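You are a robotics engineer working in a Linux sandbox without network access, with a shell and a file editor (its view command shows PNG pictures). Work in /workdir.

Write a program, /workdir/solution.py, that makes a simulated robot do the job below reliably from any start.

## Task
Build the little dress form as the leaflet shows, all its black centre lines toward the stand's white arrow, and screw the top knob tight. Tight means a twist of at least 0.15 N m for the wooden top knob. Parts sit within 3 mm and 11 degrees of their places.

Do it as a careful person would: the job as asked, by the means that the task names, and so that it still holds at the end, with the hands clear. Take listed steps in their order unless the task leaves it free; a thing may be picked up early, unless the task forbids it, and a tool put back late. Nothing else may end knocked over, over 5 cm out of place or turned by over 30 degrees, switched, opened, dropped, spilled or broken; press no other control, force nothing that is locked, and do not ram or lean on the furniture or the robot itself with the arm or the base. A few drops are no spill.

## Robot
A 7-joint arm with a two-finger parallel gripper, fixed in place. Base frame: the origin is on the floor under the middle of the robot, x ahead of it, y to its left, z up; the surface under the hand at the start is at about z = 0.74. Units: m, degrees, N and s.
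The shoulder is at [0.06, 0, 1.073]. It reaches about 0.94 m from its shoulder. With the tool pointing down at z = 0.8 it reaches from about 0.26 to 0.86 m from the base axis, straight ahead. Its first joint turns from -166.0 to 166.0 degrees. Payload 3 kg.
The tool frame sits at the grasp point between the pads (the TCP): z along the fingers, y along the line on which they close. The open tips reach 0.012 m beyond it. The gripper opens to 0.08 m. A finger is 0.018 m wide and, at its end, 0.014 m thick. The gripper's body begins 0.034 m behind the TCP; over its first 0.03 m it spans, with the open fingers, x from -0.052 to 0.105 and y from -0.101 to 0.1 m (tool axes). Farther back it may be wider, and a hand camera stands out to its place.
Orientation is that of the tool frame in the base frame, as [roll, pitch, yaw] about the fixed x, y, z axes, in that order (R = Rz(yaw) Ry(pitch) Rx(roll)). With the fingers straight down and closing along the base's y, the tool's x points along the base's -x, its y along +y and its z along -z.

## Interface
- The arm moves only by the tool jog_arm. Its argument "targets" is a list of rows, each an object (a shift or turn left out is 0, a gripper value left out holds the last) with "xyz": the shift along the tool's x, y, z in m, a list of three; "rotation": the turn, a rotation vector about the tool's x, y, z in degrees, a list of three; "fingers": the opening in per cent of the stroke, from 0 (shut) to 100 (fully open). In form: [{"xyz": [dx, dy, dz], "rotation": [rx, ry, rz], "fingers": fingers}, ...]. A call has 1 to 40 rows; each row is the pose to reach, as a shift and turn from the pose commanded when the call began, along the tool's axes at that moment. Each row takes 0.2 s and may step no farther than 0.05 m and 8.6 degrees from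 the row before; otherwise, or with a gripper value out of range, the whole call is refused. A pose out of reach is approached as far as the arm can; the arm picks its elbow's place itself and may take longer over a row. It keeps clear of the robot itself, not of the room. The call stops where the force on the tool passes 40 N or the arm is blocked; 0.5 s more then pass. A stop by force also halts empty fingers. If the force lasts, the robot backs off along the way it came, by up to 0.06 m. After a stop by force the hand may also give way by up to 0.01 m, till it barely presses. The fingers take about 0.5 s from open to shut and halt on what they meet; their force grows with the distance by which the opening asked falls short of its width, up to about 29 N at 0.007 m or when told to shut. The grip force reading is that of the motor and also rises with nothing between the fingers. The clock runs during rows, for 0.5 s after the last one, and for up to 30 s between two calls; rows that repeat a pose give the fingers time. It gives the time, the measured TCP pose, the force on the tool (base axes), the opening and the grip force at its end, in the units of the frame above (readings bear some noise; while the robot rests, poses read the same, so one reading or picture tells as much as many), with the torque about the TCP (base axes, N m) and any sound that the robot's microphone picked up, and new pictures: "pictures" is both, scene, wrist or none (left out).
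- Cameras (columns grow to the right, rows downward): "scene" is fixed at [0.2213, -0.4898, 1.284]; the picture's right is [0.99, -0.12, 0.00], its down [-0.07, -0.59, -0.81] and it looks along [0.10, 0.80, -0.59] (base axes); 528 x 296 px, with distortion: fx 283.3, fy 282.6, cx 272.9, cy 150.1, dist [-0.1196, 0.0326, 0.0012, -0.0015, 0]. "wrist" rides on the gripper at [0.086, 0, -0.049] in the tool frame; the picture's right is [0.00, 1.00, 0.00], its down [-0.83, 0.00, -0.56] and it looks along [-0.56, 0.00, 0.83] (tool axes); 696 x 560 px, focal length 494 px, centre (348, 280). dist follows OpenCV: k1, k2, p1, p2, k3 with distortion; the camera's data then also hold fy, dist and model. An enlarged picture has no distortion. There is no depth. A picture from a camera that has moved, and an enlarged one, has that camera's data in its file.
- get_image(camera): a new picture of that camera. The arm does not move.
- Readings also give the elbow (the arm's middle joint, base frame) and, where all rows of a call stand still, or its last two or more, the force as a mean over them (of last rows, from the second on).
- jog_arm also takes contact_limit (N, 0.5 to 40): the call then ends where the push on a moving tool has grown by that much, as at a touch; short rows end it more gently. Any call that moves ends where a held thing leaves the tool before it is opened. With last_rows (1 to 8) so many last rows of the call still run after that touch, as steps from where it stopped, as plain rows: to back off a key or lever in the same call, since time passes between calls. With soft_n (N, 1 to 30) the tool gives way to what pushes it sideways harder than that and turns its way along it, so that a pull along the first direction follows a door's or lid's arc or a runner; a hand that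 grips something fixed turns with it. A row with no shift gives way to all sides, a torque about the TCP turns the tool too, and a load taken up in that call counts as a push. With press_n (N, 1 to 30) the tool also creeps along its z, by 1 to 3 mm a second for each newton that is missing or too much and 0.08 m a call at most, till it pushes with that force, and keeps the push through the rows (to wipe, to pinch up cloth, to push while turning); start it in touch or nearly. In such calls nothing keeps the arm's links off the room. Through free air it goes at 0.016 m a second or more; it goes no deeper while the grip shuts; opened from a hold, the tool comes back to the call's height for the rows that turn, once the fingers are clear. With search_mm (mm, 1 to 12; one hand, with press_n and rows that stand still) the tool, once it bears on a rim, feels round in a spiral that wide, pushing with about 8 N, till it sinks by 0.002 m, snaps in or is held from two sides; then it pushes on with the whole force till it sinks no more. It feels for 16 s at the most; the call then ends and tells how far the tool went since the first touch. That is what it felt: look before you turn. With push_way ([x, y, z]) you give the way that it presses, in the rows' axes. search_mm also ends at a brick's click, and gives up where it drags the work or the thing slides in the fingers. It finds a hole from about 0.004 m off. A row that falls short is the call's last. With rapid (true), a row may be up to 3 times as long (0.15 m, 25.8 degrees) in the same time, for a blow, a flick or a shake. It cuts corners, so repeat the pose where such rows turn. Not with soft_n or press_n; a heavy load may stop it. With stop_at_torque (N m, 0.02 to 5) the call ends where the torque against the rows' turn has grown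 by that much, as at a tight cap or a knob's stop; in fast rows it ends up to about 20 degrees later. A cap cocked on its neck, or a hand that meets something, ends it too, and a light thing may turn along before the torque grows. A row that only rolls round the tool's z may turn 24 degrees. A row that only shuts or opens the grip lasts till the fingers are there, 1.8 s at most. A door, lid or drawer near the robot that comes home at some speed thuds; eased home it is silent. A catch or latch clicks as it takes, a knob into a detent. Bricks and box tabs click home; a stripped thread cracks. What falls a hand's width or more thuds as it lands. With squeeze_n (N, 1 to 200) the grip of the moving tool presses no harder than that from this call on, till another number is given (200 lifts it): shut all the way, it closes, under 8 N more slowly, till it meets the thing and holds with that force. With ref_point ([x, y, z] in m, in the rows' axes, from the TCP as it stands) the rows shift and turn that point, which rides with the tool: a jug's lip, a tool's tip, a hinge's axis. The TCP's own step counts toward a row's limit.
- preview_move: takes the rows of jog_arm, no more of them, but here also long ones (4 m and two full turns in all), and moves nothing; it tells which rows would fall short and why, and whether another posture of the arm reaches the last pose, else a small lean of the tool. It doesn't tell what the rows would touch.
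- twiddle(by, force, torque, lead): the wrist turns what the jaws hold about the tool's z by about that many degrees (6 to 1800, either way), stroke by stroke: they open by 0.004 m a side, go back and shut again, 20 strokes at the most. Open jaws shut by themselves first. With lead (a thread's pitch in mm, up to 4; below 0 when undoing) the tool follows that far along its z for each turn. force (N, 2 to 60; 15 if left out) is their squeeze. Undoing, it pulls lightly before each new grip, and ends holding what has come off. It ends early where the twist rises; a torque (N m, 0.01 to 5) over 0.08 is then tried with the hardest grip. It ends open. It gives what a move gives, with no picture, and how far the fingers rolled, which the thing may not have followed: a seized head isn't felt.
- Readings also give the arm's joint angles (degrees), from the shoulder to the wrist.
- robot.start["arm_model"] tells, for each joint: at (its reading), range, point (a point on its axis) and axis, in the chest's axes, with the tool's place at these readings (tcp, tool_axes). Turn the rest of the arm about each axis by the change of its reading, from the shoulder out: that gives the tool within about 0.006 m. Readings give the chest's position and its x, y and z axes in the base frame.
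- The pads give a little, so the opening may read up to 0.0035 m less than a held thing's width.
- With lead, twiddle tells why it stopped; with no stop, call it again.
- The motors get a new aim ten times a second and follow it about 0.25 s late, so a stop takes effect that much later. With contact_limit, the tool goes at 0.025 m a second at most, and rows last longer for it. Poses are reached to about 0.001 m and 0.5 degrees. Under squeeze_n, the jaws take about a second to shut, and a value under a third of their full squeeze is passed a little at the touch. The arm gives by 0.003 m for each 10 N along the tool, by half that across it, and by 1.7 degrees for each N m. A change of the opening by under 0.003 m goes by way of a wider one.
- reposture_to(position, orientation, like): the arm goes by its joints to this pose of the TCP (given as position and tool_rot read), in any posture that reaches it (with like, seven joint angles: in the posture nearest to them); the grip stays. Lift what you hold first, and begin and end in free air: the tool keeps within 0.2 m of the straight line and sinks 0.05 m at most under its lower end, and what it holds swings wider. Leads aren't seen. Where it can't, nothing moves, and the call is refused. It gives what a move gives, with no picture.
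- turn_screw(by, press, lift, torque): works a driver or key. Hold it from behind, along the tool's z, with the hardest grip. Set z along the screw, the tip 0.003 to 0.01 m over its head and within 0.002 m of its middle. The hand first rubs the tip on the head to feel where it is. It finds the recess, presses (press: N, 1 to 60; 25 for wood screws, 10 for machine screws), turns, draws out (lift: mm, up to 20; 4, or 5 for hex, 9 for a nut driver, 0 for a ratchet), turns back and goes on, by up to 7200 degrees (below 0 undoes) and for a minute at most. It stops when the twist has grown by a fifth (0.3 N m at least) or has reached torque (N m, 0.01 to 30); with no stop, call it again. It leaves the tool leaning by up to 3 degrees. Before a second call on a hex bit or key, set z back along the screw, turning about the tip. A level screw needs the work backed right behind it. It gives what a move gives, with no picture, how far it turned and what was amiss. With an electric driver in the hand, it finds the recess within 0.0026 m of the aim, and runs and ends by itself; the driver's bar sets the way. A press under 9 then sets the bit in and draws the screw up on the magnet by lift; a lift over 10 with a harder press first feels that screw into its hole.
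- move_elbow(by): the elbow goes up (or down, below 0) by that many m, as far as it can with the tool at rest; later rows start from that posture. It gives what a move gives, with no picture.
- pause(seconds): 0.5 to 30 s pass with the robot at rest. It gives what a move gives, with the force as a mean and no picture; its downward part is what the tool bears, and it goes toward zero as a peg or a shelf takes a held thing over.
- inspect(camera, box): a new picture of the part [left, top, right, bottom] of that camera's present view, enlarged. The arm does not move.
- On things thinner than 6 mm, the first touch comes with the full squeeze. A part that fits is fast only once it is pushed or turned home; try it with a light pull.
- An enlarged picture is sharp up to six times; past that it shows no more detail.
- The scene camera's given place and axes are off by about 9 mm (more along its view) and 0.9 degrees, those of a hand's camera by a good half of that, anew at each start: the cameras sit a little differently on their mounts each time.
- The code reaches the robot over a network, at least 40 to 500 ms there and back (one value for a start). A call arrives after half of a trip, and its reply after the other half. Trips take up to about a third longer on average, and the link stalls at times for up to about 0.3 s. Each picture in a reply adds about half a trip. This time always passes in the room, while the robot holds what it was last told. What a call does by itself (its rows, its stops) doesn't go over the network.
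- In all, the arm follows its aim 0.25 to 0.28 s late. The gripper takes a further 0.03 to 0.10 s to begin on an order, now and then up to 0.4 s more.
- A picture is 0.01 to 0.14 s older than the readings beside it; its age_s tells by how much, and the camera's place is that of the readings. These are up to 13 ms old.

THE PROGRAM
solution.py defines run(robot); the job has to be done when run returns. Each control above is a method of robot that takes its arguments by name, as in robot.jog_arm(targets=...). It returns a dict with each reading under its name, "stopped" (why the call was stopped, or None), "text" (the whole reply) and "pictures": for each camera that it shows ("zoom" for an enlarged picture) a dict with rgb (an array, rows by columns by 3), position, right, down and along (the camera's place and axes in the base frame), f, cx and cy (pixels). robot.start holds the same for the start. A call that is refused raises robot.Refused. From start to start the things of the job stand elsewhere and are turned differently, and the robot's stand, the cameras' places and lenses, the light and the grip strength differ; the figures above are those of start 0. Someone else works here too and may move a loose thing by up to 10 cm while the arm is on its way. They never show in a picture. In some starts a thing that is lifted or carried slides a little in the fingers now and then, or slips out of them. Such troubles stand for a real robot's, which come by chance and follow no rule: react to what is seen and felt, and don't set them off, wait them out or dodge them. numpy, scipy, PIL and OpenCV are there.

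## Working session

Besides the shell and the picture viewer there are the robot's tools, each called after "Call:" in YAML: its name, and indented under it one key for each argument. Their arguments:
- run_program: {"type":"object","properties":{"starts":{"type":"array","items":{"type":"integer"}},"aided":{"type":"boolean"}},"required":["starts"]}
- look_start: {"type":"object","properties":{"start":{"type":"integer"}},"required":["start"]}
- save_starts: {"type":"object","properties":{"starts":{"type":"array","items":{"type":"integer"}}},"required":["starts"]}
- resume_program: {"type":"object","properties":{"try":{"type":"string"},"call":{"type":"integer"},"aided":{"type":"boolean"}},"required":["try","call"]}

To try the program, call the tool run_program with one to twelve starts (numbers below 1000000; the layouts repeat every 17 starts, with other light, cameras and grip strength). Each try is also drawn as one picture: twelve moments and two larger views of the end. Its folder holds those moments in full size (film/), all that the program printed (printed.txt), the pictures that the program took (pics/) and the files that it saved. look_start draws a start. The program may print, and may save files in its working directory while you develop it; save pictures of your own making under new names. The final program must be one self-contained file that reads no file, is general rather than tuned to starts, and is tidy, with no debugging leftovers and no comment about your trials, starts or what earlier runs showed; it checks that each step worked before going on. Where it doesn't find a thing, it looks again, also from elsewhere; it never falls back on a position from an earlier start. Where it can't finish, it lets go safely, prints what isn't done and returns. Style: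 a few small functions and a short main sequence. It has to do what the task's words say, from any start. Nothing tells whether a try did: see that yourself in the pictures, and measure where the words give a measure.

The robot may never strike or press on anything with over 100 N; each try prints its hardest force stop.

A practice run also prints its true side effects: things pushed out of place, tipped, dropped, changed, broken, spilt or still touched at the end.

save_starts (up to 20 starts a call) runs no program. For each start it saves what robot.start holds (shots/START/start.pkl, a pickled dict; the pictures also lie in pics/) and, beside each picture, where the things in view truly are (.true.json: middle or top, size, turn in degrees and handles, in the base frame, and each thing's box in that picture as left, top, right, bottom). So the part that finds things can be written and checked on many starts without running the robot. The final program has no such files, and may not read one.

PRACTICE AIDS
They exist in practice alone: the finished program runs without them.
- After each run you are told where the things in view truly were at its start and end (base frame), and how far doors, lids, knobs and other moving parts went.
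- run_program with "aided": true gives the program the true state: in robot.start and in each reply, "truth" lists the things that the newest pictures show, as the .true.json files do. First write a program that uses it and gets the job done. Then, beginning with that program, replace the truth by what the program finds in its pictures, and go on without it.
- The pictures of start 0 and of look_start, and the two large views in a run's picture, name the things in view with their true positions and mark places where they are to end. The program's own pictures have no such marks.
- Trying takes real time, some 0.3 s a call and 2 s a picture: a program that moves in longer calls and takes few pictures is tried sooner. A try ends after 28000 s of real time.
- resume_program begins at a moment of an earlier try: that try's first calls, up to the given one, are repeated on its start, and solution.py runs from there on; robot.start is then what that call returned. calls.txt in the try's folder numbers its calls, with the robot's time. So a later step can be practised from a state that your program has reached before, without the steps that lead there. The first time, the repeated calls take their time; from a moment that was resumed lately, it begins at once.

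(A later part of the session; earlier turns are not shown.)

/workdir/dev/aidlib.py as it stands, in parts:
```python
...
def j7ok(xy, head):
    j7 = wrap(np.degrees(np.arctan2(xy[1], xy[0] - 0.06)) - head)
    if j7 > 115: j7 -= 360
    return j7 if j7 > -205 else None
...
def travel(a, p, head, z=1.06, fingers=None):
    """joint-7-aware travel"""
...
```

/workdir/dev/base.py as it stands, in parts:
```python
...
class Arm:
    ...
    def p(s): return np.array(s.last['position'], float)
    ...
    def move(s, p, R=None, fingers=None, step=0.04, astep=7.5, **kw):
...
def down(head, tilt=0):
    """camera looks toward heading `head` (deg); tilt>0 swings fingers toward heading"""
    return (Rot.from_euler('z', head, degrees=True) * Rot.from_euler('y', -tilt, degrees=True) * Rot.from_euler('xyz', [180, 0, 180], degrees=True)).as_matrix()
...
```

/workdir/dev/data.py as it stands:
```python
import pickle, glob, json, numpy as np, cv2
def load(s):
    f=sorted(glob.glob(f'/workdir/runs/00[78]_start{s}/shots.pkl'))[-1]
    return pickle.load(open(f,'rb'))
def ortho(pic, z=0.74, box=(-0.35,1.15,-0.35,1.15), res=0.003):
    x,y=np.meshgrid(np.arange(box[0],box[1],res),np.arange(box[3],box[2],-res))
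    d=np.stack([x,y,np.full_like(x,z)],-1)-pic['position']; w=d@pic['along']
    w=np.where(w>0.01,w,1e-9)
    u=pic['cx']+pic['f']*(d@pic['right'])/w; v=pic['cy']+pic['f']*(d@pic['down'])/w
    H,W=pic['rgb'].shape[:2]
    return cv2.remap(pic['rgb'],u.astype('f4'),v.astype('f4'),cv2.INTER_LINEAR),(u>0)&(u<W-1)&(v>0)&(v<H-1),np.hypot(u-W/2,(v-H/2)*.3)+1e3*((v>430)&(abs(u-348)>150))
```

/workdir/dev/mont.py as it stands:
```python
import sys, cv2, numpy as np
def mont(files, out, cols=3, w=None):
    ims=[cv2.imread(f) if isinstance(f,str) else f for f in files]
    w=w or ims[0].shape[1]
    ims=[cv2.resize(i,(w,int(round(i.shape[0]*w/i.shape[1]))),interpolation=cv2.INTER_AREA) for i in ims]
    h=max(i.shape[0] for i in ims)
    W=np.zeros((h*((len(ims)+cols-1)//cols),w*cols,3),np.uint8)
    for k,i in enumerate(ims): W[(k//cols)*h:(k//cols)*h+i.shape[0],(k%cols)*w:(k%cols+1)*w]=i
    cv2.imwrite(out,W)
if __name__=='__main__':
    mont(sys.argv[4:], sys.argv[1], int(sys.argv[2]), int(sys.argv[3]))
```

View /workdir/m.png

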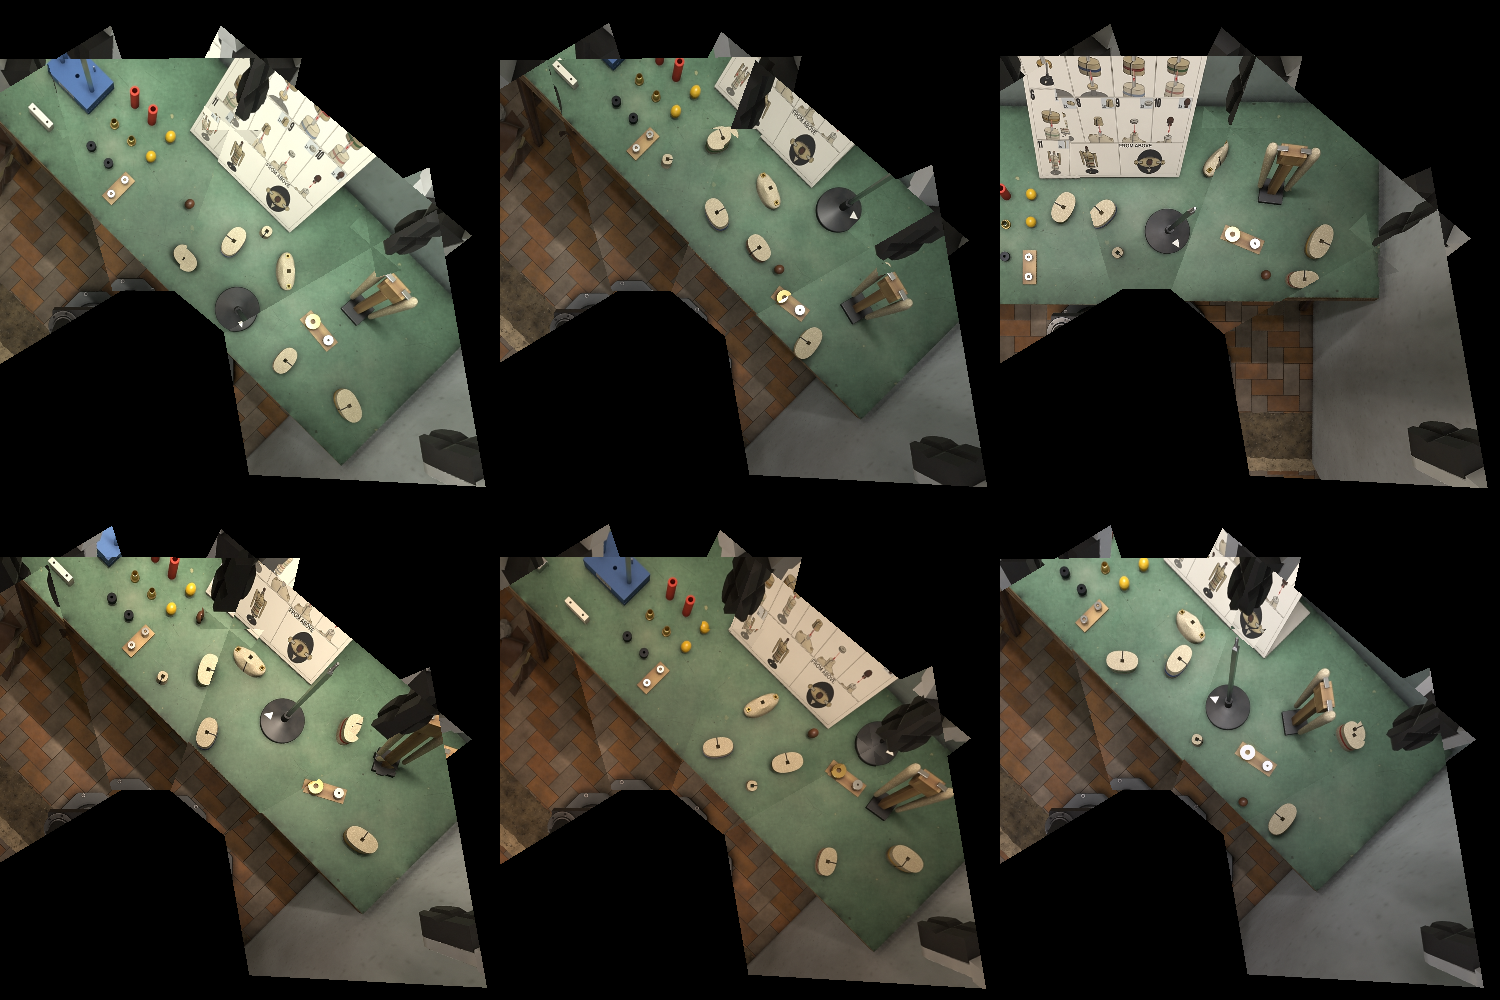

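```bash
cd /workdir; cat > dev/exp4.py <<'E'
def run(robot):
    a = Arm(robot); T = {}; shots = []; log = open('log.txt', 'w')
    def say(*x): print(*x, file=log, flush=True)
    orig = a.call
    def call(name, **kw):
        o = orig(name, **kw)
        if o.get('stopped') and 'changed by' not in o['stopped'] or o.get('heard'): say('   !!', o.get('t'), o.get('position'), o.get('finger_gap'), o.get('stopped'), o.get('heard'))
        return o
    a.call = call
    def shot(tag, name):
        a.call('jog_arm', targets=[{}] * 3)
        o = robot.get_image(camera='wrist')
        for t in o['truth']: T[t['name']] = t
        shots.append((tag, name, o, a.last))
        t = T[name]
        say(' ', tag, t['centre'], t['yaw'], t['tilt'], 'in hand', np.round(a.R.T @ (t['centre'] - a.p) * 1000), a.last['finger_gap'], 'seen' if any(x['name'] == name for x in o['truth']) else 'unseen')
    for t in robot.start['truth']: T.setdefault(t['name'], t)
    S = np.array(T['form stand']['centre'][:2]); sy = T['form stand']['yaw']
    for name, zg, w in [('brass seat ring', .7555, .045), ('hip section', .772, .056), ('waist section', .768, .051), ('rib section', .764, .055), ('chest section', .768, .058), ('shoulder section', .756, .054), ('neck section', .757, .032), ('steel neck ring', .7555, .03), ('wooden top knob', .761, .027)]:
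        t = T[name]; c = np.array(t['centre'][:2]); opts = []
        for k in (0, 180):
            h1 = t['yaw'] + k; h2 = sy + k
            if 'section' not in name: h1 = np.degrees(np.arctan2(c[1], c[0])) + 10; h2 = 60
            if 'ring' in name: h1 = t['yaw']
            if j7ok(c, h1) is not None and j7ok(S, h2) is not None: opts.append((abs(j7ok(c, h1) + 45) + abs(j7ok(S, h2) + 45), h1, h2))
        if not opts: say('no option', name); break
        _, h1, h2 = min(opts); say(name, t['centre'])
        travel(a, c, h1, fingers=min(100, (w + .02) / .08 * 100)); shot('high', name)
        for k in range(2):
            c = np.array(T[name]['centre'][:2]); a.move([*c, a.p[2]]); a.move([*c, zg + .06], down(h1)); shot('pre', name)
            if np.linalg.norm(c - T[name]['centre'][:2]) < .002: break
        o = a.move([*c, zg], down(h1), contact_limit=6)
        o = a.call('jog_arm', targets=[dict(fingers=0)]); shot('grip', name)
        if o['finger_gap'] < .01: break
        a.move(a.p + [0, 0, .05]); shot('lift', name)
        R = down(h2); travel(a, S, h2); shot('carried', name)
        if a.last['finger_gap'] < .01:
            a.move([*S, 1.2], fingers=100, pictures='both'); break
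        rel = np.array(T[name]['centre']) - a.p; zb = -rel[2] + t['size'][2] / 2
        P = np.array([*(S - rel[:2]), .989 + zb + .004]); a.move(P, R); shot('over', name)
        zend = 0.96 if name[:4] not in ('shou', 'neck', 'stee', 'wood') else .92 + zb
        o = a.move([*P[:2], zend], R, contact_limit=6); say('  thread', o['position'], o['contact_force'], round(o['position'][2] - zb, 4))
        if 'knob' in name: break
        if o['stopped'] and o['position'][2] - zb > (.985 if name[:4] in ('stee', 'neck') else .96):
            o = a.call('jog_arm', targets=[{}] * 3, press_n=5, search_mm=3); say('  search', o['position'], o['contact_force'], o['stopped'])
        a.call('jog_arm', targets=[dict(fingers=min(100, (w + .02) / .08 * 100))] * 4)
        a.move([*a.p[:2], 1.03]); shot('after', name)
    pickle.dump(shots, open('shots.pkl', 'wb'))
E
cat dev/base.py dev/aidlib.py dev/exp4.py > solution.py
```

```text
(no output)
```

Call:
run_program:
  starts: [11,45,62,16,50]
  aided: true

```text
start 11: the program ran to its end; ended at 25 s after 19 calls; force stops 0; side effects: none; picture: runs/009_start11/film.png
truly, at the start (base frame, m): form stand middle [0.472, 0.338, 0.864], turned -126.0 degrees; brass seat ring middle [0.592, 0.191, 0.751], turned 148.0 degrees; hip section middle [0.35, 0.207, 0.758], turned 11.0 degrees; waist section middle [0.656, 0.386, 0.756], turned -26.0 degrees; rib section middle [0.263, 0.335, 0.754], turned 73.0 degrees; chest section middle [0.517, 0.098, 0.756], turned -7.0 degrees; shoulder section middle [0.178, 0.612, 0.755], turned 69.0 degrees; neck section middle [0.317, 0.514, 0.75], turned -111.0 degrees; steel neck ring middle [0.651, 0.155, 0.751], turned 148.0 degrees; padded arm middle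 [0.761, 0.256, 0.835], turned -20.0 degrees; padded arm middle [0.702, 0.277, 0.835], turned 160.0 degrees; wooden top knob middle [0.376, 0.399, 0.755], turned -140.0 degrees; dress form leaflet middle [0.433, 0.646, 0.873], turned -44.0 degrees; yellow fly weight middle [0.095, 0.668, 0.753], turned 135.0 degrees; thick washer middle [0.02, 0.6, 0.755], turned -45.0 degrees; yellow fly weight middle [0.152, 0.725, 0.753], turned 135.0 degrees
truly, at the end (base frame, m): form stand middle [0.472, 0.338, 0.864], turned -126.0 degrees; brass seat ring middle [0.592, 0.194, 0.751], turned 149.0 degrees; hip section middle [0.35, 0.207, 0.758], turned 11.0 degrees; waist section middle [0.656, 0.386, 0.756], turned -26.0 degrees; rib section middle [0.263, 0.335, 0.754], turned 73.0 degrees; chest section middle [0.517, 0.098, 0.756], turned -7.0 degrees; shoulder section middle [0.178, 0.612, 0.755], turned 69.0 degrees; neck section middle [0.317, 0.514, 0.75], turned -111.0 degrees; steel neck ring middle [0.651, 0.155, 0.751], turned 148.0 degrees; padded arm middle [0.761, 0.256, 0.835], turned -20.0 degrees; padded arm middle [0.702, 0.277, 0.835], turned 160.0 degrees; wooden top knob middle [0.376, 0.399, 0.755], turned -140.0 degrees

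start 45: the program ran to its end; ended at 331 s after 240 calls; force stops 1, the hardest at 40 N; side effects: form chest is still touched; form shoulder is still touched; picture: runs/009_start45/film.png
truly, at the start (base frame, m): form stand middle [0.472, 0.338, 0.864], turned -126.0 degrees; brass seat ring middle [0.592, 0.191, 0.751], turned 148.0 degrees; hip section middle [0.35, 0.207, 0.758], turned 11.0 degrees; waist section middle [0.656, 0.386, 0.756], turned -26.0 degrees; rib section middle [0.263, 0.335, 0.754], turned 73.0 degrees; chest section middle [0.517, 0.098, 0.756], turned -7.0 degrees; shoulder section middle [0.178, 0.612, 0.755], turned 69.0 degrees; neck section middle [0.317, 0.514, 0.75], turned -111.0 degrees; padded arm middle [0.761, 0.256, 0.835], turned -20.0 degrees; padded arm middle [0.702, 0.277, 0.835], turned 160.0 degrees; wooden top knob middle [0.376, 0.399, 0.755], turned -140.0 degrees; dress form leaflet middle [0.433, 0.646, 0.873], turned -44.0 degrees; thick washer middle [0.02, 0.6, 0.755], turned -45.0 degrees; yellow fly weight middle [0.095, 0.668, 0.753], turned 135.0 degrees; washer rest middle [0.0, 0.58, 0.748], turned -45.0 degrees; yellow fly weight middle [0.152, 0.725, 0.753], turned 135.0 degrees
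truly, at the end (base frame, m): form stand middle [0.472, 0.338, 0.864], turned -125.0 degrees; hip section middle [0.472, 0.338, 0.814], turned -123.0 degrees; waist section middle [0.472, 0.338, 0.848], turned -126.0 degrees; rib section middle [0.472, 0.338, 0.878], turned -126.0 degrees; chest section middle [0.473, 0.337, 0.908], turned -125.0 degrees; shoulder section middle [0.473, 0.338, 0.939], turned -125.0 degrees; neck section middle [0.473, 0.338, 0.964], turned -125.0 degrees; steel neck ring middle [0.473, 0.337, 0.977], turned 61.0 degrees; padded arm middle [0.761, 0.256, 0.835], turned -20.0 degrees; padded arm middle [0.702, 0.277, 0.835], turned 160.0 degrees; wooden top knob middle [0.376, 0.399, 0.755], turned -140.0 degrees; dress form leaflet middle [0.433, 0.646, 0.873], turned -44.0 degrees; ring rest middle [0.619, 0.174, 0.744], turned -32.0 degrees; arm rest middle [0.731, 0.267, 0.82], turned -20.0 degrees; yellow fly weight middle [0.095, 0.668, 0.753], turned 135.0 degrees; yellow fly weight middle [0.152, 0.725, 0.753], turned 135.0 degrees

start 62: the program ran to its end; ended at 326 s after 237 calls; force stops 1, the hardest at 40 N; side effects: form shoulder is still touched; picture: runs/009_start62/film.png
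truly, at the start (base frame, m): form stand middle [0.472, 0.338, 0.864], turned -126.0 degrees; brass seat ring middle [0.592, 0.191, 0.751], turned 148.0 degrees; hip section middle [0.35, 0.207, 0.758], turned 11.0 degrees; waist section middle [0.656, 0.386, 0.756], turned -26.0 degrees; rib section middle [0.263, 0.335, 0.754], turned 73.0 degrees; chest section middle [0.517, 0.098, 0.756], turned -7.0 degrees; shoulder section middle [0.178, 0.612, 0.755], turned 69.0 degrees; neck section middle [0.317, 0.514, 0.75], turned -111.0 degrees; steel neck ring middle [0.651, 0.155, 0.751], turned 148.0 degrees; padded arm middle [0.761, 0.256, 0.835], turned -20.0 degrees; padded arm middle [0.702, 0.277, 0.835], turned 160.0 degrees; wooden top knob middle [0.376, 0.399, 0.755], turned -140.0 degrees; dress form leaflet middle [0.433, 0.646, 0.873], turned -44.0 degrees
truly, at the end (base frame, m): form stand middle [0.472, 0.338, 0.864], turned -126.0 degrees; hip section middle [0.473, 0.338, 0.814], turned -125.0 degrees; waist section middle [0.473, 0.338, 0.848], turned -125.0 degrees; rib section middle [0.473, 0.338, 0.878], turned -125.0 degrees; chest section middle [0.472, 0.338, 0.908], turned -126.0 degrees; shoulder section middle [0.473, 0.338, 0.939], turned -126.0 degrees; neck section middle [0.473, 0.338, 0.964], turned -126.0 degrees; steel neck ring middle [0.473, 0.338, 0.977], turned 60.0 degrees; padded arm middle [0.761, 0.256, 0.835], turned -20.0 degrees; padded arm middle [0.702, 0.277, 0.835], turned 160.0 degrees; wooden top knob middle [0.376, 0.399, 0.755], turned -140.0 degrees; dress form leaflet middle [0.433, 0.646, 0.873], turned -44.0 degrees; ring rest middle [0.619, 0.174, 0.744], turned -32.0 degrees; arm rest middle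 [0.731, 0.267, 0.82], turned -20.0 degrees; yellow fly weight middle [0.095, 0.668, 0.753], turned 135.0 degrees; yellow fly weight middle [0.152, 0.725, 0.753], turned 135.0 degrees

start 16: the program ran to its end; ended at 19 s after 11 calls; force stops 0; side effects: form rack is still touched; picture: runs/009_start16/film.png
truly, at the start (base frame, m): form stand middle [0.456, 0.276, 0.864], turned -82.0 degrees; brass seat ring middle [0.549, 0.145, 0.751], turned 129.0 degrees; hip section middle [0.293, 0.333, 0.758], turned -123.0 degrees; waist section middle [0.515, 0.024, 0.756], turned -104.0 degrees; rib section middle [0.325, 0.459, 0.754], turned 125.0 degrees; chest section middle [0.675, -0.028, 0.756], turned 171.0 degrees; shoulder section middle [0.13, 0.457, 0.755], turned 16.0 degrees; neck section middle [0.229, 0.419, 0.75], turned 180.0 degrees; steel neck ring middle [0.594, 0.091, 0.751], turned 129.0 degrees; padded arm middle [0.649, 0.184, 0.835], turned -72.0 degrees; padded arm middle [0.63, 0.243, 0.835], turned 108.0 degrees; wooden top knob middle [0.312, 0.225, 0.755], turned 83.0 degrees; ring rest middle [0.57, 0.12, 0.744], turned -51.0 degrees; arm rest middle [0.64, 0.213, 0.82], turned -72.0 degrees
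truly, at the end (base frame, m): form stand middle [0.456, 0.276, 0.864], turned -82.0 degrees; brass seat ring middle [0.549, 0.145, 0.751], turned 129.0 degrees; hip section middle [0.293, 0.333, 0.758], turned -123.0 degrees; waist section middle [0.515, 0.024, 0.756], turned -104.0 degrees; rib section middle [0.325, 0.459, 0.754], turned 125.0 degrees; shoulder section middle [0.13, 0.457, 0.755], turned 16.0 degrees; neck section middle [0.229, 0.419, 0.75], turned 180.0 degrees; steel neck ring middle [0.594, 0.091, 0.751], turned 129.0 degrees; padded arm middle [0.652, 0.184, 0.836], turned -71.0 degrees; padded arm middle [0.632, 0.243, 0.836], turned 109.0 degrees; wooden top knob middle [0.312, 0.225, 0.755], turned 83.0 degrees; ring rest middle [0.57, 0.12, 0.744], turned -51.0 degrees; arm rest middle [0.642, 0.214, 0.821], turned -71.0 degrees; dress form leaflet middle [0.462, 0.588, 0.873], turned -49.0 degrees

start 50: the program ran to its end; ended at 16 s after 12 calls; force stops 0; side effects: form rack is still touched; picture: runs/009_start50/film.png
truly, at the start (base frame, m): form stand middle [0.456, 0.276, 0.864], turned -82.0 degrees; brass seat ring middle [0.549, 0.145, 0.751], turned 129.0 degrees; hip section middle [0.293, 0.333, 0.758], turned -123.0 degrees; waist section middle [0.515, 0.024, 0.756], turned -104.0 degrees; rib section middle [0.325, 0.459, 0.754], turned 125.0 degrees; chest section middle [0.675, -0.028, 0.756], turned 171.0 degrees; shoulder section middle [0.13, 0.457, 0.755], turned 16.0 degrees; neck section middle [0.229, 0.419, 0.75], turned 180.0 degrees; steel neck ring middle [0.594, 0.091, 0.751], turned 129.0 degrees; padded arm middle [0.649, 0.184, 0.835], turned -72.0 degrees; padded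 arm middle [0.63, 0.243, 0.835], turned 108.0 degrees; wooden top knob middle [0.312, 0.225, 0.755], turned 83.0 degrees; ring rest middle [0.57, 0.12, 0.744], turned -51.0 degrees; arm rest middle [0.64, 0.213, 0.82], turned -72.0 degrees
truly, at the end (base frame, m): form stand middle [0.456, 0.276, 0.864], turned -82.0 degrees; brass seat ring middle [0.549, 0.145, 0.751], turned 129.0 degrees; hip section middle [0.293, 0.333, 0.758], turned -123.0 degrees; waist section middle [0.515, 0.024, 0.756], turned -104.0 degrees; rib section middle [0.325, 0.459, 0.754], turned 125.0 degrees; chest section middle [0.675, -0.028, 0.756], turned 171.0 degrees; shoulder section middle [0.13, 0.457, 0.755], turned 16.0 degrees; neck section middle [0.229, 0.419, 0.75], turned 180.0 degrees; steel neck ring middle [0.594, 0.091, 0.751], turned 129.0 degrees; padded arm middle [0.653, 0.184, 0.836], turned -71.0 degrees; wooden top knob middle [0.312, 0.225, 0.755], turned 83.0 degrees; ring rest middle [0.57, 0.12, 0.744], turned -51.0 degrees; arm rest middle [0.642, 0.214, 0.821], turned -71.0 degrees; dress form leaflet middle [0.462, 0.588, 0.873], turned -49.0 degrees
```

```bash
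cd /workdir; cat runs/009_start11/log.txt | cut -c1-220; echo; cut -c1-150 runs/009_start45/log.txt | grep -vE 'high|over|thud'; echo; grep -E '^[a-z]|pre|grip|carried|!!' runs/009_start62/log.txt | grep -v thud | cut -c1-100; tail -3 runs/009_start16/log.txt
```

```text
brass seat ring [0.592, 0.191, 0.751]
  high [0.592, 0.191, 0.751] 148.0 0 in hand [ -1.  -0. 308.] 0.0653 seen
  pre [0.592, 0.191, 0.751] 148.0 0 in hand [ 1. -1. 66.] 0.0653 seen
  grip [0.592, 0.192, 0.751] 148.0 1 in hand [-0. -0.  3.] 0.0443 seen
   !! 17.8 [0.5924, 0.1918, 0.8045] 0.0 stopped in row 3: the held thing left the tool; the commanded pose is now the measured one None
  lift [0.592, 0.194, 0.751] 149.0 0 in hand [-2. -2. 53.] 0.0 seen
  carried [0.592, 0.194, 0.751] 149.0 0 in hand [  63. -175.  308.] 0.0 seen

brass seat ring [0.592, 0.191, 0.751]
  pre [0.592, 0.191, 0.751] 148.0 0 in hand [ 1.  1. 64.] 0.065 seen
  grip [0.591, 0.191, 0.751] 149.0 1 in hand [ 0. -0.  5.] 0.0443 seen
  lift [0.592, 0.19, 0.801] 149.0 1 in hand [1. 0. 5.] 0.0443 seen
  carried [0.469, 0.341, 1.055] 61.0 1 in hand [ 1. -0.  4.] 0.0443 seen
  thread [0.4734, 0.3384, 0.9774] [-1.4, 0.1, -0.5] 0.9699
  search [0.4737, 0.3373, 0.9546] [-3.9, 3.7, 3.4] None
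  after [0.473, 0.338, 0.793] 62.0 0 in hand [ -1.   5. 235.] 0.0654 seen
hip section [0.35, 0.207, 0.758]
  pre [0.35, 0.207, 0.758] 11.0 0 in hand [-0.  1. 74.] 0.0764 seen
  grip [0.351, 0.207, 0.758] 11.0 0 in hand [ 1. -0. 14.] 0.0534 seen
  lift [0.351, 0.206, 0.808] 11.0 0 in hand [ 0.  0. 14.] 0.0534 seen
  carried [0.473, 0.338, 1.048] -127.0 1 in hand [ 1.  0. 14.] 0.0534 seen
  thread [0.4726, 0.3386, 0.9807] [1.1, -1.7, 0.1] 0.9491
  after [0.472, 0.338, 0.814] -123.0 0 in hand [  0.  -0. 216.] 0.0756 seen
waist section [0.656, 0.386, 0.756]
  pre [0.656, 0.386, 0.756] -26.0 0 in hand [ 3. -1. 72.] 0.0706 seen
  grip [0.656, 0.385, 0.756] -26.0 0 in hand [-1. -0. 11.] 0.0491 seen
  lift [0.658, 0.387, 0.806] -26.0 0 in hand [-1. -0. 11.] 0.0491 seen
  carried [0.475, 0.341, 1.049] -126.0 0 in hand [-1.  0. 11.] 0.0491 seen
  thread [0.4719, 0.3377, 0.9969] [-0.4, -0.2, 0.4] 0.97
   !! 126.8 [0.4717, 0.3369, 0.9545] 0.0491 stopped in row 3: it sank and bears again, or is held from two sides; the commanded pose is now the measur
  search [0.4717, 0.3369, 0.9545] [0.5, -0.4, 1.1] stopped in row 3: it sank and bears again, or is held from two sides; the commanded pose is now the
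  after [0.472, 0.338, 0.848] -126.0 0 in hand [ -1.  -1. 183.] 0.0709 seen
rib section [0.263, 0.335, 0.754]
  pre [0.173, 0.327, 0.754] 74.0 0 in hand [-36. -85.  69.] 0.075 seen
  pre [0.173, 0.327, 0.754] 74.0 0 in hand [-1.  0. 70.] 0.075 seen
  grip [0.171, 0.327, 0.754] 74.0 0 in hand [ 0. -0. 12.] 0.0538 seen
  lift [0.172, 0.329, 0.803] 74.0 0 in hand [ 1. -1. 12.] 0.0538 seen
  carried [0.473, 0.337, 1.048] -125.0 0 in hand [ 0.  1. 12.] 0.0538 seen
  thread [0.4722, 0.3381, 0.9601] [0.3, -0.3, 0.0] 0.9336
  after [0.472, 0.338, 0.878] -125.0 0 in hand [ -2.   1. 152.] 0.0748 seen
chest section [0.517, 0.098, 0.756]
  pre [0.517, 0.098, 0.756] -7.0 0 in hand [ 3.  1. 72.] 0.0779 seen
  grip [0.517, 0.099, 0.756] -7.0 0 in hand [-2. -0. 12.] 0.0567 seen
  lift [0.517, 0.098, 0.805] -7.0 0 in hand [-2.  0. 12.] 0.0567 seen
  carried [0.474, 0.342, 1.05] -125.0 0 in hand [-2. -0. 12.] 0.0567 seen
  thread [0.4704, 0.3361, 0.9629] [3.2, 0.2, -2.7] 0.9353
  after [0.472, 0.337, 0.908] -125.0 0 in hand [ -1.  -1. 123.] 0.078 seen
shoulder section [0.178, 0.612, 0.755]
  pre [0.178, 0.612, 0.755] 69.0 0 in hand [-0.  2. 59.] 0.0738 seen
  grip [0.178, 0.612, 0.755] 70.0 1 in hand [-0. -0.  1.] 0.0514 seen
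  lift [0.179, 0.611, 0.806] 70.0 1 in hand [-1. -0.  1.] 0.0514 seen
  carried [0.472, 0.336, 1.058] -126.0 1 in hand [-1. -0.  1.] 0.0515 seen
  thread [0.4716, 0.338, 0.9857] [0.2, -0.8, 0.7] 0.9696
   !! 252.0 [0.4716, 0.3374, 0.9545] 0.0515 stopped in row 3: it sank and bears again, or is held from two sides; the commanded pose is now the measur
  search [0.4716, 0.3374, 0.9545] [0.4, 0.3, 0.4] stopped in row 3: it sank and bears again, or is held from two sides; the commanded pose is now the 
  after [0.472, 0.338, 0.939] -126.0 0 in hand [-2.  1. 92.] 0.0747 seen
neck section [0.317, 0.514, 0.75]
  pre [0.317, 0.514, 0.75] -111.0 0 in hand [-1.  0. 68.] 0.0521 seen
  grip [0.315, 0.514, 0.751] -111.0 1 in hand [1. 0. 5.] 0.0306 seen
  lift [0.316, 0.516, 0.802] -111.0 1 in hand [0. 1. 5.] 0.0306 seen
  carried [0.474, 0.336, 1.054] -126.0 2 in hand [1. 0. 6.] 0.0306 seen
  thread [0.4727, 0.3385, 0.9688] [0.2, 1.1, -0.7] 0.9533
  after [0.472, 0.338, 0.964] -126.0 0 in hand [ 3. -2. 67.] 0.0525 seen
steel neck ring [0.651, 0.155, 0.751]
  pre [0.651, 0.155, 0.751] 148.0 0 in hand [-1.  1. 63.] 0.05 seen
  grip [0.651, 0.154, 0.751] 148.0 0 in hand [ 2. -0.  5.] 0.0292 seen
  lift [0.652, 0.155, 0.8] 148.0 0 in hand [ 2. -0.  5.] 0.0292 seen
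  carried [0.473, 0.338, 1.054] 60.0 0 in hand [2. 0. 5.] 0.0292 seen
  thread [0.4739, 0.3406, 0.9955] [0.7, -0.1, -0.2] 0.9872
   !! 316.1 [0.4734, 0.3393, 0.9888] 0.0292 stopped in row 3: it sank and bears again, or is held from two sides; the commanded pose is now the measur
  search [0.4734, 0.3393, 0.9888] [0.7, -0.7, 0.3] stopped in row 3: it sank and bears again, or is held from two sides; the commanded pose is now the
  after [0.472, 0.337, 0.977] 60.0 0 in hand [ 3.  0. 54.] 0.05 seen
wooden top knob [0.376, 0.399, 0.755]
   !! 325.9 [0.3715, 0.4074, 0.8756] 0.0474 stopped in row 6: the force on the tool passed its limit at 40 N (the readings are from after the stop); t
  pre [0.376, 0.399, 0.755] -140.0 0 in hand [  5.  -1. 121.] 0.0474 seen
  grip [0.376, 0.399, 0.755] -140.0 0 in hand [  6.  -0. 119.] 0.0 seen

brass seat ring [0.592, 0.191, 0.751]
  pre [0.592, 0.191, 0.751] 148.0 0 in hand [ 1. -3. 62.] 0.0648 seen
  grip [0.592, 0.193, 0.751] 148.0 1 in hand [-2. -0.  5.] 0.0442 seen
  carried [0.473, 0.34, 1.054] 60.0 1 in hand [-2.  0.  5.] 0.0446 seen
hip section [0.35, 0.207, 0.758]
  pre [0.35, 0.207, 0.758] 11.0 0 in hand [ 0. -1. 74.] 0.0765 seen
  grip [0.35, 0.207, 0.758] 11.0 0 in hand [ 1.  0. 14.] 0.0536 seen
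  carried [0.471, 0.335, 1.047] -126.0 0 in hand [ 2. -0. 14.] 0.0539 seen
waist section [0.656, 0.386, 0.756]
  pre [0.656, 0.386, 0.756] -26.0 0 in hand [ 0. -0. 72.] 0.0708 seen
  grip [0.656, 0.385, 0.756] -26.0 0 in hand [ 2.  0. 11.] 0.049 seen
  carried [0.472, 0.338, 1.043] -126.0 0 in hand [ 2.  0. 18.] 0.0485 seen
rib section [0.263, 0.335, 0.754]
  pre [0.21, 0.316, 0.754] 76.0 0 in hand [-37. -47.  71.] 0.0746 seen
  pre [0.21, 0.316, 0.754] 76.0 0 in hand [-0. -0. 71.] 0.0746 seen
  grip [0.209, 0.317, 0.754] 76.0 0 in hand [ 1. -0. 10.] 0.054 seen
  carried [0.472, 0.336, 1.051] -123.0 0 in hand [ 1. -1.  9.] 0.054 seen
   !! 159.5 [0.4733, 0.3396, 0.9545] 0.0539 stopped in row 3: it sank and bears again, or is held fr
chest section [0.517, 0.098, 0.756]
  pre [0.517, 0.098, 0.756] -7.0 0 in hand [ 0.  2. 74.] 0.0781 seen
  grip [0.517, 0.099, 0.756] -7.0 0 in hand [-0.  0. 10.] 0.0567 seen
  carried [0.472, 0.339, 1.05] -126.0 0 in hand [-0. -0.  9.] 0.0567 seen
shoulder section [0.178, 0.612, 0.755]
  pre [0.178, 0.612, 0.755] 69.0 0 in hand [ 0.  1. 60.] 0.074 seen
  grip [0.179, 0.611, 0.755] 69.0 1 in hand [-1.  0.  2.] 0.051 seen
  carried [0.473, 0.339, 1.059] -126.0 1 in hand [-1.  0.  2.] 0.051 seen
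   !! 243.9 [0.4717, 0.3373, 0.9546] 0.0504 stopped in row 3: it sank and bears again, or is held fr
neck section [0.317, 0.514, 0.75]
  pre [0.317, 0.514, 0.75] -111.0 0 in hand [ 2. -2. 68.] 0.0522 seen
  grip [0.317, 0.514, 0.75] -111.0 1 in hand [-0. -0.  5.] 0.0303 seen
  carried [0.472, 0.336, 1.054] -126.0 1 in hand [0. 0. 5.] 0.0303 seen
steel neck ring [0.651, 0.155, 0.751]
  pre [0.651, 0.155, 0.751] 148.0 0 in hand [ 0. -1. 64.] 0.0501 seen
  grip [0.652, 0.155, 0.751] 149.0 2 in hand [ 2. -0.  4.] 0.0291 seen
  carried [0.473, 0.337, 1.055] 60.0 2 in hand [1. 0. 4.] 0.0291 seen
wooden top knob [0.376, 0.399, 0.755]
   !! 320.7 [0.3723, 0.4065, 0.8889] 0.0471 stopped in row 7: the force on the tool passed its limit
  pre [0.376, 0.399, 0.755] -140.0 0 in hand [  6.  -0. 134.] 0.0471 seen
  grip [0.376, 0.399, 0.755] -140.0 0 in hand [  7.   1. 134.] 0.0 seen
  high [0.549, 0.145, 0.751] 129.0 0 in hand [ -1.   0. 309.] 0.0649 seen
  pre [0.549, 0.145, 0.751] 129.0 0 in hand [ 1. -1. 65.] 0.0649 seen
  grip [0.549, 0.145, 0.751] 129.0 0 in hand [-0. -0. 38.] 0.0001 seen
```

```bash
cd /workdir
cat > dev/v2.py <<'E'
import sys; sys.path.insert(0,'dev')
from data import *; from mont import mont
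sh=pickle.load(open('runs/009_start62/shots.pkl','rb'))
g=lambda tag,n:[o['pictures']['wrist']['rgb'][:,:,::-1].copy() for t,nm,o,_ in sh if t==tag and nm.startswith(n)][-1]
mont([g('over',n) for n in('brass','hip','waist','chest','shoulder','neck','steel')]+[g('after','steel'),g('pre','chest'),g('pre','shoulder'),g('after','brass'),g('after','rib')],'m.png',4,440)
E
python3 dev/v2.py; grep -l dist runs/*/pics/*wrist.json shots/*/pics/*wrist.json | wc -l
```

```text
0
```

View /workdir/m.png

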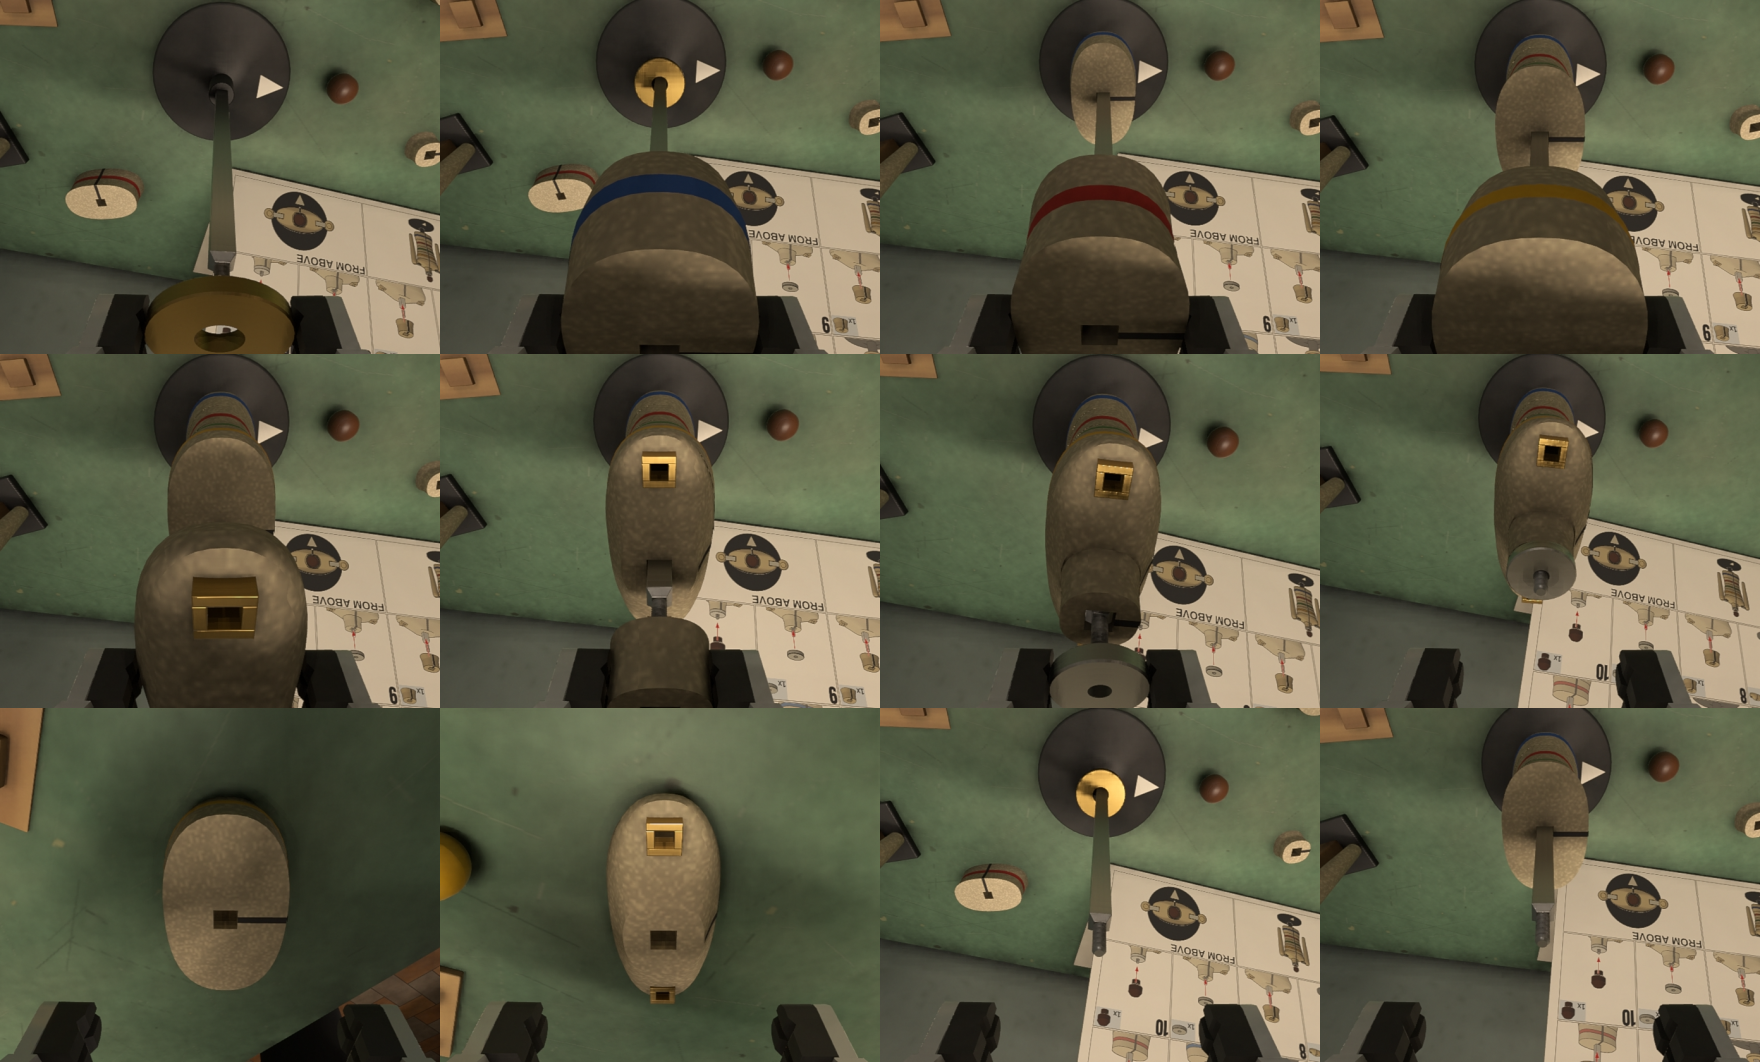

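```bash
cd /workdir; mkdir -p src; cat > src/a_geometry.py <<'E'
"""Builds the quarter-scale dress form of the leaflet, guided by the hand camera and by touch."""
import itertools
from dataclasses import dataclass

import cv2
import numpy as np
from scipy import ndimage
from scipy.optimize import least_squares
from scipy.spatial import cKDTree
from scipy.spatial.transform import Rotation

MM = 0.001
UP = np.array([0.0, 0.0, 1.0])


class Setback(Exception):
    """A step did not work; it may be tried again."""


# ---------------------------------------------------------------- poses (4 x 4 matrices)

def frame(position=(0, 0, 0), turn=(0, 0, 0)):
    """The pose with that position and that rotation vector (degrees)."""
    pose = np.eye(4)
    pose[:3, :3] = Rotation.from_rotvec(np.array(turn, float), degrees=True).as_matrix()
    pose[:3, 3] = position
    return pose


def upright(xy, z, yaw):
    return frame([xy[0], xy[1], z], [0, 0, yaw])


def apply(pose, points):
    return np.asarray(points, float) @ pose[:3, :3].T + pose[:3, 3]


def inverse(pose):
    return np.linalg.inv(pose)


def raised(pose, height):
    return frame(height * UP) @ pose


def turn_of(pose):
    return Rotation.from_matrix(pose[:3, :3]).as_rotvec(degrees=True)


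def bearing(vector):
    return np.degrees(np.arctan2(vector[1], vector[0]))


def toward(angle):
    return np.array([np.cos(np.radians(angle)), np.sin(np.radians(angle)), 0.0])


def wrap(angle, low=-180.0):
    return (angle - low) % 360 + low


def distance(a, b):
    """Horizontal distance between two poses."""
    return np.linalg.norm(a[:2, 3] - b[:2, 3])
E
cat > dev/core0.py <<'E'
import sys; sys.path.insert(0,'/workdir/dev')
exec(open('/workdir/src/a_geometry.py').read())
from data import load, pickle
from mont import mont
class V:
    def __init__(s,pic,mount=np.eye(4)):
        s.rgb=pic['rgb']; s.given=np.eye(4); s.given[:3,:3]=Rotation.from_matrix(np.column_stack([pic['right'],pic['down'],pic['along']])).as_matrix(); s.given[:3,3]=pic['position']
        s.pose=s.given@mount; s.f=pic['f']; s.c=np.array([pic['cx'],pic['cy']])-.5
    def pixels(s,P):
        q=(P-s.pose[:3,3])@s.pose[:3,:3]; return s.c+s.f*q[...,:2]/q[...,2:]
    def rect(s,T,half,res):
        x,y=np.meshgrid(np.arange(-half[0],half[0],res)+res/2,-(np.arange(-half[1],half[1],res)+res/2))
        uv=s.pixels(apply(T,np.stack([x,y,0*x],-1))).astype('f4')
        return cv2.remap(s.rgb,uv[...,0],uv[...,1],cv2.INTER_CUBIC)
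def hole_px(v,P,r):
    u=v.pixels(P); k=v.f/np.linalg.norm(P-v.pose[:3,3]); R=int(k*r)
    if not(R<u[0]<696-R and R<u[1]<560-R): return None
    g=v.rgb.astype('f4').mean(2); x0,y0=int(u[0]-R),int(u[1]-R); w=g[y0:y0+2*R,x0:x0+2*R]
    w=cv2.resize(w,None,fx=4,fy=4,interpolation=cv2.INTER_CUBIC)
    hi=np.percentile(w,70); m=(w<.62*hi).astype('u1'); ks=int(k*.0055*4)|1
    m=cv2.morphologyEx(m,cv2.MORPH_OPEN,cv2.getStructuringElement(cv2.MORPH_ELLIPSE,(ks,ks)))
    n,l,st,c=cv2.connectedComponentsWithStats(m)
    for i in range(1,n):
        x,y,ww,hh,a=st[i]
        if x>0 and y>0 and x+ww<m.shape[1] and y+hh<m.shape[0] and .5<a/(k*.011*4)**2<1.1: return (c[i]+.5)/4-.5+[x0,y0]
def truth_mount(obs):
    """obs: list of (pic, truth list)"""
    rows=[]
    for pic,tr in obs:
        v=V(pic)
        for t in tr:
            if t['name'].split()[0] in('hip','waist','rib','chest') and t['foot_top_z'][0]<.741 and 'box' in t:
                P=np.array([*t['centre'][:2],.74+t['size'][2]]); u=hole_px(v,P,.021)
                if u is not None: rows.append((v,P,u))
    def res(x):
        out=[]
        for v,P,u in rows:
            v.pose=v.given@frame(x[:3]*MM,x[3:]); out.append((v.pixels(P)-u)*np.linalg.norm(P-v.pose[:3,3])/v.f/MM)
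        return np.concatenate(out+[x[:3]/10,x[3:]])
    r=least_squares(res,np.zeros(6),loss='soft_l1',f_scale=.5)
    return frame(r.x[:3]*MM,r.x[3:]),r.x,len(rows),np.median(abs(r.fun))
E
cat > dev/v3.py <<'E'
exec(open('/workdir/dev/core0.py').read())
M={}
for s in range(17,34):
    shots,T=load(s); m,x,n,e=truth_mount([(o['pictures']['wrist'],o['truth']) for _,o in shots]); M[s]=m
    if s<22: print(s,x.round(2),n,round(e,2))
for s in (45,62):
    sh=pickle.load(open(f'runs/009_start{s}/shots.pkl','rb'))
    m,x,n,e=truth_mount([(o['pictures']['wrist'],o['truth']) for _,_,o,_ in sh]); M[s]=m; print(s,x.round(2),n,round(e,2))
pickle.dump(M,open('dev/mounts.pkl','wb'))
sh=pickle.load(open(f'runs/009_start45/shots.pkl','rb')); out=[]
for n in('hip','waist','rib','chest','shoulder','neck'):
    o=[o for t,nm,o,_ in sh if t=='pre' and nm.startswith(n)][-1]; t=[t for t in o['truth'] if t['name'].startswith(n)][0]
    im=V(o['pictures']['wrist'],M[45]).rect(upright(t['centre'],.74+t['size'][2],t['yaw']),(.06,.04),.0002)
    im=np.clip(im*(220/np.percentile(im,99)),0,255).astype('u1')
    for k in range(0,600,50): im[::4,k]=255
    for k in range(0,400,50): im[k,::4]=255
    out.append(im[:,:,::-1].copy())
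mont(out,'m.png',3)
E
python3 dev/v3.py
```

```text
17 [0. 0. 0. 0. 0. 0.] 0 0.0
18 [0. 0. 0. 0. 0. 0.] 0 0.0
19 [0. 0. 0. 0. 0. 0.] 0 0.0
20 [0. 0. 0. 0. 0. 0.] 0 0.0
21 [0. 0. 0. 0. 0. 0.] 0 0.0
45 [0. 0. 0. 0. 0. 0.] 0 0.0
62 [0. 0. 0. 0. 0. 0.] 0 0.0
```

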